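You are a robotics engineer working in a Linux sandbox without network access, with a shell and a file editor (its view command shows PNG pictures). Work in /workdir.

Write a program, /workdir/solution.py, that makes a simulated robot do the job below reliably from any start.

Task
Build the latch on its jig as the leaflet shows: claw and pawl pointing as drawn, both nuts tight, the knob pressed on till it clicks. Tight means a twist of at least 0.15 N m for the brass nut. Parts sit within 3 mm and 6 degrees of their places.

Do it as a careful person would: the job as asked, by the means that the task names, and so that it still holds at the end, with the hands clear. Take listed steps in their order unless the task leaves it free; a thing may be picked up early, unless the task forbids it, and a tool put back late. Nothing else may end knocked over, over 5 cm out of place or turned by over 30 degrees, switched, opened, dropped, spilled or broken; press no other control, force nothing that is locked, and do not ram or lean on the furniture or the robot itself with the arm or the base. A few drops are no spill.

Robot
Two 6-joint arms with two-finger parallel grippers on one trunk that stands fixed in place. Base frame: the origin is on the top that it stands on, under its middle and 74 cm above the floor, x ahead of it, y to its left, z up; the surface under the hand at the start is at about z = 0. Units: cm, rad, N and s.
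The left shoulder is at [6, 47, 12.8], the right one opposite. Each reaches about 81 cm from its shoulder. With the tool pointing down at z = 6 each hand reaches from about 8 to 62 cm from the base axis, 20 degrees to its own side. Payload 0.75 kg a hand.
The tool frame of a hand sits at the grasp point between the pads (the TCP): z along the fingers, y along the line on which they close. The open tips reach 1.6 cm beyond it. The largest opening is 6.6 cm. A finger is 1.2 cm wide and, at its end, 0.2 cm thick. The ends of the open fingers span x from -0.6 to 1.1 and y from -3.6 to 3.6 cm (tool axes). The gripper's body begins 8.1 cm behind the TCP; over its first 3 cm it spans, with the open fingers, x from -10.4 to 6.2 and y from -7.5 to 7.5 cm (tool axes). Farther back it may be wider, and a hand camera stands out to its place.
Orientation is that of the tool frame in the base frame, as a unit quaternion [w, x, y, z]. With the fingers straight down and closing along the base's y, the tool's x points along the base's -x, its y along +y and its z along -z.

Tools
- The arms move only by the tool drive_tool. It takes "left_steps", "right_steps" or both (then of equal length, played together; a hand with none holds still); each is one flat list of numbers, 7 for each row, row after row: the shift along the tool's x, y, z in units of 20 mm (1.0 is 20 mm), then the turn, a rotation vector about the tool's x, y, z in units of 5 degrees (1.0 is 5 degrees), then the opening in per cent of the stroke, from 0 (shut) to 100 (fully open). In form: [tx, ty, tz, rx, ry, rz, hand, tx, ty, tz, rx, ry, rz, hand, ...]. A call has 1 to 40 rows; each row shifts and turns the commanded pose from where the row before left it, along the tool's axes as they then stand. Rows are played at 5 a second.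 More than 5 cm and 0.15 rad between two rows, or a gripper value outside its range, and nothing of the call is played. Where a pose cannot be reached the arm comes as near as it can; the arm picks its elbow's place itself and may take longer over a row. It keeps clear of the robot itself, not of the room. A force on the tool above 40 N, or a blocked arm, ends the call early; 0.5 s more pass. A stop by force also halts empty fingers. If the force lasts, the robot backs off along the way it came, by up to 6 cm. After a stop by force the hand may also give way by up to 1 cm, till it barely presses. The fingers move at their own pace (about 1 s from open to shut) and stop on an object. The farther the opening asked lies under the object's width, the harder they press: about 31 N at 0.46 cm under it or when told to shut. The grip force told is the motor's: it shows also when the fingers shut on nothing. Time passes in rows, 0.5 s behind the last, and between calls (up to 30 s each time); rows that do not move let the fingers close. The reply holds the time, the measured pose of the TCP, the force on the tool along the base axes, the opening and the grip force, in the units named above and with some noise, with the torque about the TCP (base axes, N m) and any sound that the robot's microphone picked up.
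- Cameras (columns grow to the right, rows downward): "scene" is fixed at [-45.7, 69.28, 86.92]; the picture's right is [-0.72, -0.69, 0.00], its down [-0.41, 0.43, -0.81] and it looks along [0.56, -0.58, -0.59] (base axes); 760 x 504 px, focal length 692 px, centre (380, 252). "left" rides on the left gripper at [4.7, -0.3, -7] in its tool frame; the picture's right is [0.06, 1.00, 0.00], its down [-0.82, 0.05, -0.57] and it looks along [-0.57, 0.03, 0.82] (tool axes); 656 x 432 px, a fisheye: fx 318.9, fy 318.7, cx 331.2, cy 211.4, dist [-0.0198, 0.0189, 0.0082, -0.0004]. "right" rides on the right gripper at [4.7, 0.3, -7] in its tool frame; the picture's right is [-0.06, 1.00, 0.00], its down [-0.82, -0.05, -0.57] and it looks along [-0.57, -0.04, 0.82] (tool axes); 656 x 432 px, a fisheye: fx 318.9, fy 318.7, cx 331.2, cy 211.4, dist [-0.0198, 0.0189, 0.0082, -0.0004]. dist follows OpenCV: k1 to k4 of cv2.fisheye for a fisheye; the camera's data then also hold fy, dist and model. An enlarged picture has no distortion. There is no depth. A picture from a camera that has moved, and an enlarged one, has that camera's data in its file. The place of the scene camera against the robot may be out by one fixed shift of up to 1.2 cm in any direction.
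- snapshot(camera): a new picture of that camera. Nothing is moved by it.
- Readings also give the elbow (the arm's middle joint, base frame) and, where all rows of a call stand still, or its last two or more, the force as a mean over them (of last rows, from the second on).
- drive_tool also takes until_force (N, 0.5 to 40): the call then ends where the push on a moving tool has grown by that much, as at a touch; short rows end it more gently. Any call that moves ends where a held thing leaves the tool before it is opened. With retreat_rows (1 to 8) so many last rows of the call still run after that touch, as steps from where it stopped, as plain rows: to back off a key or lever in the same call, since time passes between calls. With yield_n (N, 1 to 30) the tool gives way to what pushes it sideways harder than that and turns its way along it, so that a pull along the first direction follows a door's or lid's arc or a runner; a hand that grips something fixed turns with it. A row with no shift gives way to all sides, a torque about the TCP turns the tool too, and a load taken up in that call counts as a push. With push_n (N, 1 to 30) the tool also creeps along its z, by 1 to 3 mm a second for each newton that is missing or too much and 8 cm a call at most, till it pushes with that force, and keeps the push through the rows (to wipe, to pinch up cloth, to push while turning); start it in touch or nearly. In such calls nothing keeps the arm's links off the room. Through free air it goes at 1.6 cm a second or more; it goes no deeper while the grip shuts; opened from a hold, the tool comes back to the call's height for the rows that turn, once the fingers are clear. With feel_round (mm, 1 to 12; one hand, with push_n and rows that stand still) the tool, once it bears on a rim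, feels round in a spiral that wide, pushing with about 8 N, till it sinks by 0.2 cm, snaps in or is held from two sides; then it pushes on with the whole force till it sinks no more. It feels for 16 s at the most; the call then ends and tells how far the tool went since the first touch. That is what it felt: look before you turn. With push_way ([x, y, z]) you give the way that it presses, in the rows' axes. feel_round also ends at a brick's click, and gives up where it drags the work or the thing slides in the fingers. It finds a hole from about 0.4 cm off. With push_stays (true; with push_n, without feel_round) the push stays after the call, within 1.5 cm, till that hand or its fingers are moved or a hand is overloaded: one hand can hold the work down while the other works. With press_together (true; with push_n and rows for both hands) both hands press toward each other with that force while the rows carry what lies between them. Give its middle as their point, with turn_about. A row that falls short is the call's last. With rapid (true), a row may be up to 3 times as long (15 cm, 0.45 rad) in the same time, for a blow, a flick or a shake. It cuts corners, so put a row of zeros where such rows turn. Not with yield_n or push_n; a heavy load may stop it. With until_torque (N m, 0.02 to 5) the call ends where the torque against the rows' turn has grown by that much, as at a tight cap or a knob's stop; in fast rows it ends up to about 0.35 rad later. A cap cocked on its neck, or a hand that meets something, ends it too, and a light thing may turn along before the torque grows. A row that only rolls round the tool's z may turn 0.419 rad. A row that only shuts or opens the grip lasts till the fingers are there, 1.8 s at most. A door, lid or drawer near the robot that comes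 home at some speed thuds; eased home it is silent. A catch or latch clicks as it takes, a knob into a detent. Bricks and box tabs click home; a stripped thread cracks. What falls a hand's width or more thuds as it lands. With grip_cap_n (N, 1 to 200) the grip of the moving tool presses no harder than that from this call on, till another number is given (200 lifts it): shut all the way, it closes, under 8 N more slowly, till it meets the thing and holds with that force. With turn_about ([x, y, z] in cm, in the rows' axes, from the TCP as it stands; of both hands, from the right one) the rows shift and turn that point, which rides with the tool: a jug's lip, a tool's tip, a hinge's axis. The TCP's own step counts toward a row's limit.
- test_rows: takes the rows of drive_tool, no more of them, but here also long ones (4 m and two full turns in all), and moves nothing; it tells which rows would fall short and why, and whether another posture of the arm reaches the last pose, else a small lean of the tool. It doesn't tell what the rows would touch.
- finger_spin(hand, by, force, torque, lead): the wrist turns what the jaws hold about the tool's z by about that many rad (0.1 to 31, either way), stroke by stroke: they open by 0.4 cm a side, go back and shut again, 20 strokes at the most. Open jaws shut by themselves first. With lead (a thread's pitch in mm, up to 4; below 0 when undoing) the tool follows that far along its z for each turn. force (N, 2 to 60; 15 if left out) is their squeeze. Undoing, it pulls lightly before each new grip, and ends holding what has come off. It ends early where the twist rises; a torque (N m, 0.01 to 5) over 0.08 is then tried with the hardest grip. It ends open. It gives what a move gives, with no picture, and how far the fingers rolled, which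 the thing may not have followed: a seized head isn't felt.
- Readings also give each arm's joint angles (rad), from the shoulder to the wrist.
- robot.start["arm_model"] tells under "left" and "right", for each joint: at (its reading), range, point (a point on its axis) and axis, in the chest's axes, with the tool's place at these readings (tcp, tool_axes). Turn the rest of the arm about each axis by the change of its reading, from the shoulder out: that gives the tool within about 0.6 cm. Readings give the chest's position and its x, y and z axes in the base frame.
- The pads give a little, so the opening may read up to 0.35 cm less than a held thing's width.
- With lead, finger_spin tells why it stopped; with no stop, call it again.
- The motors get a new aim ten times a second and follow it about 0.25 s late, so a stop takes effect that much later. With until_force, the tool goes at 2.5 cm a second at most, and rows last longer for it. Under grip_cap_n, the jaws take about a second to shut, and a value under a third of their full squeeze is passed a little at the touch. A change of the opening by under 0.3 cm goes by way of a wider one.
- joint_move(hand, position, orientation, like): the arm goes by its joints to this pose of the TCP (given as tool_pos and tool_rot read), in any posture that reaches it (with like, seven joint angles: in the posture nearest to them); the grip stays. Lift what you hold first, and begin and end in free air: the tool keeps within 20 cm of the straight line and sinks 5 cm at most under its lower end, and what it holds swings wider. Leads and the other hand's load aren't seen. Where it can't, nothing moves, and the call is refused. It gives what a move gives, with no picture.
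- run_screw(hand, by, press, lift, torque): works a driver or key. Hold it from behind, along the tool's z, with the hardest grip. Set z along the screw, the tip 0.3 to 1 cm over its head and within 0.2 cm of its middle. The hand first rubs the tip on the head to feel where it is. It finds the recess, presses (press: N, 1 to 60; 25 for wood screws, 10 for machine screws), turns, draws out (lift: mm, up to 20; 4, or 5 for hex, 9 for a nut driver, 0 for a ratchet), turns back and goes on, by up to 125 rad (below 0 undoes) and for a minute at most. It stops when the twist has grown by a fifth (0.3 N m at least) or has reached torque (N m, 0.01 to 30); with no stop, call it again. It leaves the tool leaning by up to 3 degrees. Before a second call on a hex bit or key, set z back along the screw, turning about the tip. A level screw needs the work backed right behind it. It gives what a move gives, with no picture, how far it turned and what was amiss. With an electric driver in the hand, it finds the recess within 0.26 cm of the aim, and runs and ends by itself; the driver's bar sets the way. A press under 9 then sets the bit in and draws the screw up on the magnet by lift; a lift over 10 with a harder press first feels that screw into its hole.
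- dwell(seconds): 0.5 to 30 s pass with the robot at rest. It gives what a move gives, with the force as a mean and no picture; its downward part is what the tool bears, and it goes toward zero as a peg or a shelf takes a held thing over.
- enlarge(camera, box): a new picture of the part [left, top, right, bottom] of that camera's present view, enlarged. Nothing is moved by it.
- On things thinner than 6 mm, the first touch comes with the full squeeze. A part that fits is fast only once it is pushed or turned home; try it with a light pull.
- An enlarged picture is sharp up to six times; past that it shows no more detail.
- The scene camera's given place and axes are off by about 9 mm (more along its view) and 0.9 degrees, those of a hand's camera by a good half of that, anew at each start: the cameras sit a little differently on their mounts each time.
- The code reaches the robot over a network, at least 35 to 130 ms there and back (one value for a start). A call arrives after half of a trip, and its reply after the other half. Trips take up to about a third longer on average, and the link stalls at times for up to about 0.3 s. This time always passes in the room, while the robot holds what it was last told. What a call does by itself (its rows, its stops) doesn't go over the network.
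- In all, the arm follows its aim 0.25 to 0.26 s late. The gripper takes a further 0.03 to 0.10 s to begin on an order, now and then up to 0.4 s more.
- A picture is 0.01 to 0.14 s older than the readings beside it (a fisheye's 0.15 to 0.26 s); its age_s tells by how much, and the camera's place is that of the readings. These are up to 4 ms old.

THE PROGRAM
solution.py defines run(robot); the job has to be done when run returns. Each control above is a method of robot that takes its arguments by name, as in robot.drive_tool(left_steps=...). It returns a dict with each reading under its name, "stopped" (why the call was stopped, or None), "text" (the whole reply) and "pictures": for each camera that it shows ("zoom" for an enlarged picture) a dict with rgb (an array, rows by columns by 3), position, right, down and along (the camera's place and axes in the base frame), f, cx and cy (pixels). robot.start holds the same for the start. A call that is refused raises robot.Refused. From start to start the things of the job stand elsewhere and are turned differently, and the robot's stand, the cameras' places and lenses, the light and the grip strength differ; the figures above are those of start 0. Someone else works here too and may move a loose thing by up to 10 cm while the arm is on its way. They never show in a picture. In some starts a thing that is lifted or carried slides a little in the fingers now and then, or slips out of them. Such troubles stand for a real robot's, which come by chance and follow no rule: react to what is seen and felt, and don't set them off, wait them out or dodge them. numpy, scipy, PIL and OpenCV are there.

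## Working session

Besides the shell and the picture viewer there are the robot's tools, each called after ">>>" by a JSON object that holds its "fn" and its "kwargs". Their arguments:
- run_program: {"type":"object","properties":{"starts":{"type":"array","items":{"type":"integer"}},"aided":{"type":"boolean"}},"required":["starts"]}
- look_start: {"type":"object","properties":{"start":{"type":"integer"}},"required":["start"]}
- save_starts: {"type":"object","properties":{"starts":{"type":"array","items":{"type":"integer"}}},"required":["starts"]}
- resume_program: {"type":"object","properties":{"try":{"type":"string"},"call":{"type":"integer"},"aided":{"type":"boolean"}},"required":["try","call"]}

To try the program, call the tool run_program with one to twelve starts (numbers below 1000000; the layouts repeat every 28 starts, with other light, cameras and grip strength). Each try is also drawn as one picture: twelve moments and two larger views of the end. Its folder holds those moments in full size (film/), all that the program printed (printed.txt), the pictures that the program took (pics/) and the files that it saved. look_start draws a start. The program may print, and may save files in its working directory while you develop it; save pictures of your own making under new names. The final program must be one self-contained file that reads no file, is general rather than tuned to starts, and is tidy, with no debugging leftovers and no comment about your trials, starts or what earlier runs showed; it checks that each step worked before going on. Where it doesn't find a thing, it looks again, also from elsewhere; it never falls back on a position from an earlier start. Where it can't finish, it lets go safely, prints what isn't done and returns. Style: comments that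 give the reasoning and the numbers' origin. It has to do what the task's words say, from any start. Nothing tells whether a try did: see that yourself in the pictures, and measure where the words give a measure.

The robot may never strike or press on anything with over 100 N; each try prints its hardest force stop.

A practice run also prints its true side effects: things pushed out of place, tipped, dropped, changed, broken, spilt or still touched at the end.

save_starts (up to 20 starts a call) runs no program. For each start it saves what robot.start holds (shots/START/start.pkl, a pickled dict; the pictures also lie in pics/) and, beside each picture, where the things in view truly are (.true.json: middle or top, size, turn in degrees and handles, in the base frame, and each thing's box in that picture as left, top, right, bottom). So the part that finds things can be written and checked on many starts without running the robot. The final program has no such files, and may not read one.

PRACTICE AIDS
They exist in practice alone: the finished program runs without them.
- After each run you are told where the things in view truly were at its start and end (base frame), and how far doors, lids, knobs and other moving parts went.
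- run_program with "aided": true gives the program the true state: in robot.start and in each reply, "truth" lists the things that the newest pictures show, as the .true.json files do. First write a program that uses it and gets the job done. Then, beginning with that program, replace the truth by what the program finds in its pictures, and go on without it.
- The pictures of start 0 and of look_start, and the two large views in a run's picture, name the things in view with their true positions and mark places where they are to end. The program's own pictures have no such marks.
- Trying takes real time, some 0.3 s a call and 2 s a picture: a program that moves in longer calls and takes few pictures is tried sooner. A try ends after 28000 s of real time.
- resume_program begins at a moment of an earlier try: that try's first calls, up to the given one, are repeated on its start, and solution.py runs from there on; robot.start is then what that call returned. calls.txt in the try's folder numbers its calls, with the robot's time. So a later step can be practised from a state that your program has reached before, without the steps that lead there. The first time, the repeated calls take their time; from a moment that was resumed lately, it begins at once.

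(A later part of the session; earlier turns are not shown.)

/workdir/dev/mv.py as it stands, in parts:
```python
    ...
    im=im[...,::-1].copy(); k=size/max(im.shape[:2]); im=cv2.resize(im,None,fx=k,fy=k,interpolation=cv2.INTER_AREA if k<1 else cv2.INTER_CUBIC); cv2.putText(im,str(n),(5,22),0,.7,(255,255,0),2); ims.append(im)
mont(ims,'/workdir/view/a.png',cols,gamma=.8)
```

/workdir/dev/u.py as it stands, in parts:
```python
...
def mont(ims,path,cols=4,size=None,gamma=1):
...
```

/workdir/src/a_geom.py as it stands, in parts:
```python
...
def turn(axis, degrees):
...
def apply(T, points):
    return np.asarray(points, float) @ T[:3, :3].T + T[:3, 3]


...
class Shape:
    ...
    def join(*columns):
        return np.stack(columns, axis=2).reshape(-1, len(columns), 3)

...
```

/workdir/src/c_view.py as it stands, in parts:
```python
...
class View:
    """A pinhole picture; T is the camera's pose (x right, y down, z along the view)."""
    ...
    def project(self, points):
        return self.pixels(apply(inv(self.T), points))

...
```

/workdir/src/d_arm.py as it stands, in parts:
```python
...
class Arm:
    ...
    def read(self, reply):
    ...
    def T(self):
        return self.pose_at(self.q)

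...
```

>>> {"fn": "run_program", "kwargs": {"starts": [2,3,4,5,7,9,10,13,14,20,21,23], "aided": true}}

```text
start 2: the program ran to its end; ended at 87 s after 40 calls; force stops 0; side effects: none; picture: runs/011_start2/film.png
truly, at the start (base frame, cm): latch bracket middle [36.8, 29.7, 1.7], turned -7.0 degrees; pivot bolt middle [20.4, 12.3, 1.8], turned -38.0 degrees; pivot bolt middle [15.1, 15.8, 1.8], turned 108.0 degrees; forked claw middle [25.1, 4.3, 0.4], turned -99.0 degrees; latch pawl middle [29.8, -16.9, 1.0], turned -9.0 degrees; cover strap middle [44.4, -23.2, 1.4], turned -91.0 degrees; brass nut middle [44.9, -4.3, 0.8], turned 179.0 degrees; brass nut middle [37.0, -5.8, 0.8], turned 167.0 degrees; release knob middle [38.3, -11.8, 1.3], turned -146.0 degrees; bracket rest middle [35.2, 21.2, 0.6], turned -73.0 degrees; strap rest middle [44.4, -23.2, 0.6], turned -91.0 degrees; leaflet middle [59.6, 6.8, 13.3], turned -90.0 degrees
truly, at the end (base frame, cm): latch bracket middle [36.8, 29.7, 1.7], turned -7.0 degrees; pivot bolt middle [20.4, 12.3, 1.8], turned -38.0 degrees; pivot bolt middle [15.1, 15.8, 1.8], turned 108.0 degrees; forked claw middle [25.1, 4.3, 0.4], turned -99.0 degrees; latch pawl middle [29.8, -16.9, 1.0], turned -9.0 degrees; cover strap middle [44.4, -23.2, 1.4], turned -91.0 degrees; brass nut middle [44.9, -4.3, 0.8], turned 179.0 degrees; brass nut middle [37.0, -5.8, 0.8], turned 167.0 degrees; release knob middle [38.3, -11.8, 1.3], turned -146.0 degrees; bracket rest middle [35.2, 21.2, 0.6], turned -73.0 degrees; leaflet middle [59.6, 6.8, 13.3], turned -90.0 degrees; strap rest middle [44.4, -23.2, 0.6], turned -91.0 degrees

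start 3: the program ran to its end; ended at 84 s after 39 calls; force stops 0; side effects: none; picture: runs/011_start3/film.png
truly, at the start (base frame, cm): latch bracket middle [15.6, 1.7, 1.4], turned -52.0 degrees; pivot bolt middle [20.7, -26.0, 1.8], turned -74.0 degrees; pivot bolt middle [42.1, -22.7, 1.8], turned -16.0 degrees; forked claw middle [16.6, -36.9, 0.4], turned -96.0 degrees; latch pawl middle [27.7, -34.6, 1.0], turned 99.0 degrees; cover strap middle [38.9, -31.7, 1.4], turned -73.0 degrees; brass nut middle [31.9, 9.6, 0.8], turned 32.0 degrees; brass nut middle [47.9, -36.0, 0.8], turned -68.0 degrees; release knob middle [26.9, -26.7, 1.3], turned -166.0 degrees; bracket rest middle [23.7, 5.9, 0.6], turned -78.0 degrees; strap rest middle [38.9, -31.7, 0.6], turned -73.0 degrees; leaflet middle [57.1, -9.4, 13.3], turned -88.0 degrees
truly, at the end (base frame, cm): latch bracket middle [15.6, 1.7, 1.4], turned -52.0 degrees; pivot bolt middle [20.7, -26.0, 1.8], turned -74.0 degrees; pivot bolt middle [42.1, -22.7, 1.8], turned -16.0 degrees; forked claw middle [16.6, -36.9, 0.4], turned -96.0 degrees; latch pawl middle [27.7, -34.6, 1.0], turned 99.0 degrees; cover strap middle [38.9, -31.7, 1.4], turned -73.0 degrees; brass nut middle [31.9, 9.6, 0.8], turned 32.0 degrees; brass nut middle [47.9, -36.0, 0.8], turned -68.0 degrees; release knob middle [26.9, -26.7, 1.3], turned -166.0 degrees; strap rest middle [38.9, -31.7, 0.6], turned -73.0 degrees; leaflet middle [57.1, -9.4, 13.3], turned -88.0 degrees; bracket rest middle [23.7, 5.9, 0.6], turned -78.0 degrees

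start 4: the program ran to its end; ended at 87 s after 40 calls; force stops 0; side effects: none; picture: runs/011_start4/film.png
truly, at the start (base frame, cm): latch bracket middle [35.3, 29.9, 2.3], turned 170.0 degrees; pivot bolt middle [35.7, -13.7, 1.8], turned -112.0 degrees; pivot bolt middle [36.8, 14.4, 1.8], turned 59.0 degrees; forked claw middle [47.7, -32.6, 0.4], turned 172.0 degrees; latch pawl middle [36.1, -41.4, 1.0], turned 138.0 degrees; cover strap middle [32.3, -30.8, 1.4], turned -67.0 degrees; brass nut middle [10.1, 9.7, 0.8], turned -78.0 degrees; brass nut middle [45.3, -17.6, 0.8], turned 67.0 degrees; release knob middle [43.5, 8.7, 1.3], turned 101.0 degrees; bracket rest middle [32.5, 30.1, 0.6], turned -108.0 degrees; strap rest middle [32.3, -30.8, 0.6], turned -67.0 degrees; leaflet middle [62.4, -2.0, 13.3], turned -90.0 degrees
truly, at the end (base frame, cm): latch bracket middle [35.3, 29.9, 2.3], turned 170.0 degrees; pivot bolt middle [35.7, -13.7, 1.8], turned -112.0 degrees; pivot bolt middle [36.8, 14.4, 1.8], turned 59.0 degrees; forked claw middle [47.7, -32.6, 0.4], turned 172.0 degrees; latch pawl middle [36.1, -41.4, 1.0], turned 138.0 degrees; cover strap middle [32.3, -30.8, 1.4], turned -67.0 degrees; brass nut middle [10.1, 9.7, 0.8], turned -78.0 degrees; brass nut middle [45.3, -17.6, 0.8], turned 67.0 degrees; release knob middle [43.5, 8.7, 1.3], turned 101.0 degrees; strap rest middle [32.3, -30.8, 0.6], turned -67.0 degrees; leaflet middle [62.4, -2.0, 13.3], turned -90.0 degrees; bracket rest middle [32.5, 30.1, 0.6], turned -108.0 degrees

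start 5: the program ran to its end; ended at 90 s after 40 calls; force stops 0; side effects: none; picture: runs/011_start5/film.png
truly, at the start (base frame, cm): latch bracket middle [28.5, 0.5, 1.6], turned -33.0 degrees; pivot bolt middle [20.5, 22.7, 1.8], turned 49.0 degrees; pivot bolt middle [39.0, 20.2, 1.8], turned -95.0 degrees; forked claw middle [23.4, -19.5, 0.4], turned -131.0 degrees; latch pawl middle [34.9, -30.4, 1.0], turned 42.0 degrees; cover strap middle [44.8, -18.9, 1.4], turned -113.0 degrees; brass nut middle [41.1, 15.2, 0.8], turned -69.0 degrees; brass nut middle [42.0, -8.7, 0.8], turned -142.0 degrees; release knob middle [26.7, 21.9, 1.3], turned -32.0 degrees; bracket rest middle [38.0, 30.0, 0.6], turned -90.0 degrees; leaflet middle [61.5, 4.3, 13.3], turned -93.0 degrees; strap rest middle [44.8, -18.9, 0.6], turned -113.0 degrees
truly, at the end (base frame, cm): latch bracket middle [28.5, 0.5, 1.6], turned -33.0 degrees; pivot bolt middle [20.5, 22.7, 1.8], turned 49.0 degrees; pivot bolt middle [39.0, 20.2, 1.8], turned -95.0 degrees; forked claw middle [23.4, -19.5, 0.4], turned -131.0 degrees; latch pawl middle [34.9, -30.4, 1.0], turned 42.0 degrees; cover strap middle [44.8, -18.9, 1.4], turned -113.0 degrees; brass nut middle [41.1, 15.2, 0.8], turned -69.0 degrees; brass nut middle [42.0, -8.7, 0.8], turned -142.0 degrees; release knob middle [26.7, 21.9, 1.3], turned -32.0 degrees; bracket rest middle [38.0, 30.0, 0.6], turned -90.0 degrees; leaflet middle [61.5, 4.3, 13.3], turned -93.0 degrees; strap rest middle [44.8, -18.9, 0.6], turned -113.0 degrees

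start 7: the program ran to its end; ended at 83 s after 39 calls; force stops 0; side effects: none; picture: runs/011_start7/film.png
truly, at the start (base frame, cm): latch bracket middle [21.3, 10.9, 1.1], turned -50.0 degrees; pivot bolt middle [34.8, 3.8, 1.8], turned 23.0 degrees; pivot bolt middle [46.3, -10.6, 1.8], turned -155.0 degrees; forked claw middle [28.8, -29.4, 0.4], turned -172.0 degrees; latch pawl middle [44.5, -44.4, 1.0], turned -70.0 degrees; cover strap middle [40.3, -22.4, 1.4], turned -99.0 degrees; brass nut middle [42.1, 4.8, 0.8], turned -164.0 degrees; brass nut middle [19.3, -16.5, 0.8], turned 171.0 degrees; release knob middle [45.9, -22.3, 1.3], turned -175.0 degrees; bracket rest middle [30.9, 17.7, 0.6], turned -91.0 degrees; strap rest middle [40.3, -22.4, 0.6], turned -99.0 degrees; leaflet middle [61.1, -7.4, 13.3], turned -86.0 degrees
truly, at the end (base frame, cm): latch bracket middle [21.3, 10.9, 1.1], turned -50.0 degrees; pivot bolt middle [34.8, 3.8, 1.8], turned 23.0 degrees; pivot bolt middle [46.3, -10.6, 1.8], turned -155.0 degrees; forked claw middle [28.8, -29.4, 0.4], turned -172.0 degrees; latch pawl middle [44.5, -44.4, 1.0], turned -70.0 degrees; cover strap middle [40.3, -22.4, 1.4], turned -99.0 degrees; brass nut middle [42.1, 4.8, 0.8], turned -164.0 degrees; brass nut middle [19.3, -16.5, 0.8], turned 171.0 degrees; release knob middle [45.9, -22.3, 1.3], turned -175.0 degrees; strap rest middle [40.3, -22.4, 0.6], turned -99.0 degrees; leaflet middle [61.1, -7.4, 13.3], turned -86.0 degrees; bracket rest middle [30.9, 17.7, 0.6], turned -91.0 degrees

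start 9: the program ran to its end; ended at 89 s after 40 calls; force stops 0; side effects: none; picture: runs/011_start9/film.png
truly, at the start (base frame, cm): latch bracket middle [18.9, 23.2, 2.3], turned -91.0 degrees; pivot bolt middle [29.7, 20.2, 1.8], turned -67.0 degrees; pivot bolt middle [9.8, 4.8, 1.8], turned -102.0 degrees; forked claw middle [37.3, 11.2, 0.4], turned 45.0 degrees; latch pawl middle [15.5, -11.5, 1.0], turned 173.0 degrees; cover strap middle [29.7, -15.4, 1.4], turned -99.0 degrees; brass nut middle [17.6, 7.2, 0.8], turned -131.0 degrees; brass nut middle [15.8, -27.1, 0.8], turned -159.0 degrees; release knob middle [13.7, -1.3, 1.3], turned 115.0 degrees; leaflet middle [52.5, 4.7, 13.3], turned -90.0 degrees; strap rest middle [29.7, -15.4, 0.6], turned -99.0 degrees; bracket rest middle [14.8, 24.2, 0.6], turned -65.0 degrees
truly, at the end (base frame, cm): latch bracket middle [18.9, 23.2, 2.3], turned -91.0 degrees; pivot bolt middle [29.7, 20.2, 1.8], turned -67.0 degrees; pivot bolt middle [9.8, 4.8, 1.8], turned -102.0 degrees; forked claw middle [37.3, 11.2, 0.4], turned 45.0 degrees; latch pawl middle [15.5, -11.5, 1.0], turned 173.0 degrees; cover strap middle [29.7, -15.4, 1.4], turned -99.0 degrees; brass nut middle [17.6, 7.2, 0.8], turned -131.0 degrees; brass nut middle [15.8, -27.1, 0.8], turned -159.0 degrees; release knob middle [13.7, -1.3, 1.3], turned 115.0 degrees; leaflet middle [52.5, 4.7, 13.3], turned -90.0 degrees; bracket rest middle [14.8, 24.2, 0.6], turned -65.0 degrees; strap rest middle [29.7, -15.4, 0.6], turned -99.0 degrees

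start 10: the program ran to its end; ended at 84 s after 39 calls; force stops 0; side effects: none; picture: runs/011_start10/film.png
truly, at the start (base frame, cm): latch bracket middle [26.9, 12.3, 2.0], turned 149.0 degrees; pivot bolt middle [11.4, -0.9, 1.8], turned -14.0 degrees; pivot bolt middle [41.4, -0.7, 1.8], turned -99.0 degrees; forked claw middle [20.2, -2.2, 0.4], turned 99.0 degrees; latch pawl middle [32.4, -22.2, 1.0], turned 22.0 degrees; cover strap middle [39.5, -36.6, 1.4], turned -72.0 degrees; brass nut middle [23.9, -17.7, 0.8], turned -100.0 degrees; brass nut middle [18.7, -12.3, 0.8], turned -25.0 degrees; release knob middle [26.3, -31.5, 1.3], turned 131.0 degrees; bracket rest middle [23.4, 17.7, 0.6], turned -99.0 degrees; strap rest middle [39.5, -36.6, 0.6], turned -72.0 degrees; leaflet middle [54.9, -15.3, 13.3], turned -87.0 degrees
truly, at the end (base frame, cm): latch bracket middle [26.9, 12.3, 2.0], turned 149.0 degrees; pivot bolt middle [11.4, -0.9, 1.8], turned -14.0 degrees; pivot bolt middle [41.4, -0.7, 1.8], turned -99.0 degrees; forked claw middle [20.2, -2.2, 0.4], turned 99.0 degrees; latch pawl middle [32.4, -22.2, 1.0], turned 22.0 degrees; cover strap middle [39.5, -36.6, 1.4], turned -72.0 degrees; brass nut middle [23.9, -17.7, 0.8], turned -100.0 degrees; brass nut middle [18.7, -12.3, 0.8], turned -25.0 degrees; release knob middle [26.3, -31.5, 1.3], turned 131.0 degrees; leaflet middle [54.9, -15.3, 13.3], turned -87.0 degrees; strap rest middle [39.5, -36.6, 0.6], turned -72.0 degrees; bracket rest middle [23.4, 17.7, 0.6], turned -99.0 degrees

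start 13: the program ran to its end; ended at 91 s after 40 calls; force stops 0; side effects: none; picture: runs/011_start13/film.png
truly, at the start (base frame, cm): latch bracket middle [38.3, 36.1, 2.3], turned 141.0 degrees; pivot bolt middle [26.9, 10.8, 1.8], turned -156.0 degrees; pivot bolt middle [26.3, 4.9, 1.8], turned 58.0 degrees; forked claw middle [39.5, -27.4, 0.4], turned -78.0 degrees; latch pawl middle [25.7, -2.1, 1.0], turned -158.0 degrees; cover strap middle [30.7, -20.0, 1.4], turned -64.0 degrees; brass nut middle [16.8, -34.1, 0.8], turned 75.0 degrees; brass nut middle [41.0, 15.4, 0.8], turned -15.0 degrees; release knob middle [30.5, 19.6, 1.3], turned 177.0 degrees; strap rest middle [30.7, -20.0, 0.6], turned -64.0 degrees; bracket rest middle [35.8, 34.1, 0.6], turned -87.0 degrees; leaflet middle [61.0, 7.4, 13.3], turned -90.0 degrees
truly, at the end (base frame, cm): latch bracket middle [38.3, 36.1, 2.3], turned 141.0 degrees; pivot bolt middle [26.9, 10.8, 1.8], turned -156.0 degrees; pivot bolt middle [26.3, 4.9, 1.8], turned 58.0 degrees; forked claw middle [39.5, -27.4, 0.4], turned -78.0 degrees; latch pawl middle [25.7, -2.1, 1.0], turned -158.0 degrees; cover strap middle [30.7, -20.0, 1.4], turned -64.0 degrees; brass nut middle [41.0, 15.4, 0.8], turned -15.0 degrees; release knob middle [30.5, 19.6, 1.3], turned 177.0 degrees; bracket rest middle [35.8, 34.1, 0.6], turned -87.0 degrees; leaflet middle [61.0, 7.4, 13.3], turned -90.0 degrees; strap rest middle [30.7, -20.0, 0.6], turned -64.0 degrees

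start 14: the program ran to its end; ended at 91 s after 40 calls; force stops 0; side effects: none; picture: runs/011_start14/film.png
truly, at the start (base frame, cm): latch bracket middle [18.7, 7.9, 1.5], turned -147.0 degrees; pivot bolt middle [41.6, 8.1, 1.8], turned 70.0 degrees; pivot bolt middle [30.0, 17.5, 1.8], turned -167.0 degrees; forked claw middle [20.4, 3.2, 0.4], turned 73.0 degrees; latch pawl middle [19.7, -32.2, 1.0], turned 141.0 degrees; cover strap middle [32.0, -12.4, 1.4], turned -70.0 degrees; brass nut middle [39.6, -14.7, 0.8], turned -90.0 degrees; brass nut middle [41.9, -35.3, 0.8], turned 131.0 degrees; release knob middle [7.3, -4.9, 1.3], turned -95.0 degrees; strap rest middle [32.0, -12.4, 0.6], turned -70.0 degrees; bracket rest middle [33.0, 30.0, 0.6], turned -90.0 degrees; leaflet middle [57.4, 3.0, 13.3], turned -90.0 degrees
truly, at the end (base frame, cm): latch bracket middle [18.7, 7.9, 1.5], turned -147.0 degrees; pivot bolt middle [41.6, 8.1, 1.8], turned 70.0 degrees; pivot bolt middle [30.0, 17.5, 1.8], turned -167.0 degrees; forked claw middle [20.4, 3.2, 0.4], turned 73.0 degrees; latch pawl middle [19.7, -32.2, 1.0], turned 141.0 degrees; cover strap middle [32.0, -12.4, 1.4], turned -70.0 degrees; brass nut middle [39.6, -14.7, 0.8], turned -90.0 degrees; brass nut middle [41.9, -35.3, 0.8], turned 131.0 degrees; release knob middle [7.3, -4.9, 1.3], turned -95.0 degrees; leaflet middle [57.4, 3.0, 13.3], turned -90.0 degrees; bracket rest middle [33.0, 30.0, 0.6], turned -90.0 degrees; strap rest middle [32.0, -12.4, 0.6], turned -70.0 degrees

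start 20: the program ran to its end; ended at 81 s after 39 calls; force stops 0; side effects: none; picture: runs/011_start20/film.png
truly, at the start (base frame, cm): latch bracket middle [16.9, -1.6, 1.8], turned -23.0 degrees; pivot bolt middle [28.9, -24.8, 1.8], turned 164.0 degrees; pivot bolt middle [34.7, 1.9, 1.8], turned -73.0 degrees; forked claw middle [36.3, -13.2, 0.4], turned 132.0 degrees; latch pawl middle [46.7, -42.1, 1.0], turned -134.0 degrees; cover strap middle [33.8, -32.2, 1.4], turned -95.0 degrees; brass nut middle [17.6, -31.8, 0.8], turned 31.0 degrees; brass nut middle [17.1, -17.8, 0.8], turned -101.0 degrees; release knob middle [5.5, -15.4, 1.3], turned 89.0 degrees; strap rest middle [33.8, -32.2, 0.6], turned -95.0 degrees; leaflet middle [51.2, -11.6, 13.3], turned -89.0 degrees
truly, at the end (base frame, cm): latch bracket middle [16.9, -1.6, 1.8], turned -23.0 degrees; pivot bolt middle [28.9, -24.8, 1.8], turned 164.0 degrees; pivot bolt middle [34.7, 1.9, 1.8], turned -73.0 degrees; forked claw middle [36.3, -13.2, 0.4], turned 132.0 degrees; latch pawl middle [46.7, -42.1, 1.0], turned -134.0 degrees; cover strap middle [33.8, -32.2, 1.4], turned -95.0 degrees; brass nut middle [17.6, -31.8, 0.8], turned 31.0 degrees; brass nut middle [17.1, -17.8, 0.8], turned -101.0 degrees; release knob middle [5.5, -15.4, 1.3], turned 89.0 degrees; strap rest middle [33.8, -32.2, 0.6], turned -95.0 degrees; leaflet middle [51.2, -11.6, 13.3], turned -89.0 degrees; bracket rest middle [22.9, 1.1, 0.6], turned -102.0 degrees

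start 21: the program ran to its end; ended at 79 s after 39 calls; force stops 0; side effects: none; picture: runs/011_start21/film.png
truly, at the start (base frame, cm): latch bracket middle [31.0, 11.3, 1.7], turned -112.0 degrees; pivot bolt middle [48.5, 15.7, 1.8], turned 159.0 degrees; pivot bolt middle [11.7, 0.7, 1.8], turned 119.0 degrees; forked claw middle [36.6, -26.2, 0.4], turned 96.0 degrees; latch pawl middle [19.7, -31.1, 1.0], turned -142.0 degrees; cover strap middle [38.4, -39.6, 1.4], turned -73.0 degrees; brass nut middle [11.5, -13.4, 0.8], turned -66.0 degrees; brass nut middle [27.2, -38.9, 0.8], turned 144.0 degrees; release knob middle [32.2, -36.6, 1.3], turned -33.0 degrees; strap rest middle [38.4, -39.6, 0.6], turned -73.0 degrees; leaflet middle [53.3, -13.9, 13.3], turned -92.0 degrees
truly, at the end (base frame, cm): latch bracket middle [31.0, 11.3, 1.7], turned -112.0 degrees; pivot bolt middle [48.5, 15.7, 1.8], turned 159.0 degrees; pivot bolt middle [11.7, 0.7, 1.8], turned 119.0 degrees; forked claw middle [36.6, -26.2, 0.4], turned 96.0 degrees; latch pawl middle [19.7, -31.1, 1.0], turned -142.0 degrees; cover strap middle [38.4, -39.6, 1.4], turned -73.0 degrees; brass nut middle [11.5, -13.4, 0.8], turned -66.0 degrees; brass nut middle [27.2, -38.9, 0.8], turned 144.0 degrees; release knob middle [32.2, -36.6, 1.3], turned -33.0 degrees; leaflet middle [53.3, -13.9, 13.3], turned -92.0 degrees; strap rest middle [38.4, -39.6, 0.6], turned -73.0 degrees; bracket rest middle [31.2, 4.0, 0.6], turned -106.0 degrees

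start 23: the program ran to its end; ended at 84 s after 39 calls; force stops 0; side effects: none; picture: runs/011_start23/film.png
truly, at the start (base frame, cm): latch bracket middle [28.2, 25.9, 2.1], turned -133.0 degrees; pivot bolt middle [21.6, -16.0, 1.8], turned -20.0 degrees; pivot bolt middle [24.9, 6.3, 1.8], turned 50.0 degrees; forked claw middle [39.3, -21.4, 0.4], turned -140.0 degrees; latch pawl middle [28.3, -19.9, 1.0], turned 110.0 degrees; cover strap middle [37.5, -37.3, 1.4], turned -115.0 degrees; brass nut middle [31.7, 7.5, 0.8], turned 142.0 degrees; brass nut middle [27.7, -10.5, 0.8], turned 124.0 degrees; release knob middle [15.4, -22.5, 1.3], turned 10.0 degrees; bracket rest middle [27.2, 22.3, 0.6], turned -117.0 degrees; strap rest middle [37.5, -37.3, 0.6], turned -115.0 degrees; leaflet middle [56.9, -7.2, 13.3], turned -91.0 degrees
truly, at the end (base frame, cm): latch bracket middle [28.2, 25.9, 2.1], turned -133.0 degrees; pivot bolt middle [21.6, -16.0, 1.8], turned -20.0 degrees; pivot bolt middle [24.9, 6.3, 1.8], turned 50.0 degrees; forked claw middle [39.3, -21.4, 0.4], turned -140.0 degrees; latch pawl middle [28.3, -19.9, 1.0], turned 110.0 degrees; cover strap middle [37.5, -37.3, 1.4], turned -115.0 degrees; brass nut middle [31.7, 7.5, 0.8], turned 142.0 degrees; brass nut middle [27.7, -10.5, 0.8], turned 124.0 degrees; release knob middle [15.4, -22.5, 1.3], turned 10.0 degrees; leaflet middle [56.9, -7.2, 13.3], turned -91.0 degrees; strap rest middle [37.5, -37.3, 0.6], turned -115.0 degrees; bracket rest middle [27.2, 22.3, 0.6], turned -117.0 degrees
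```

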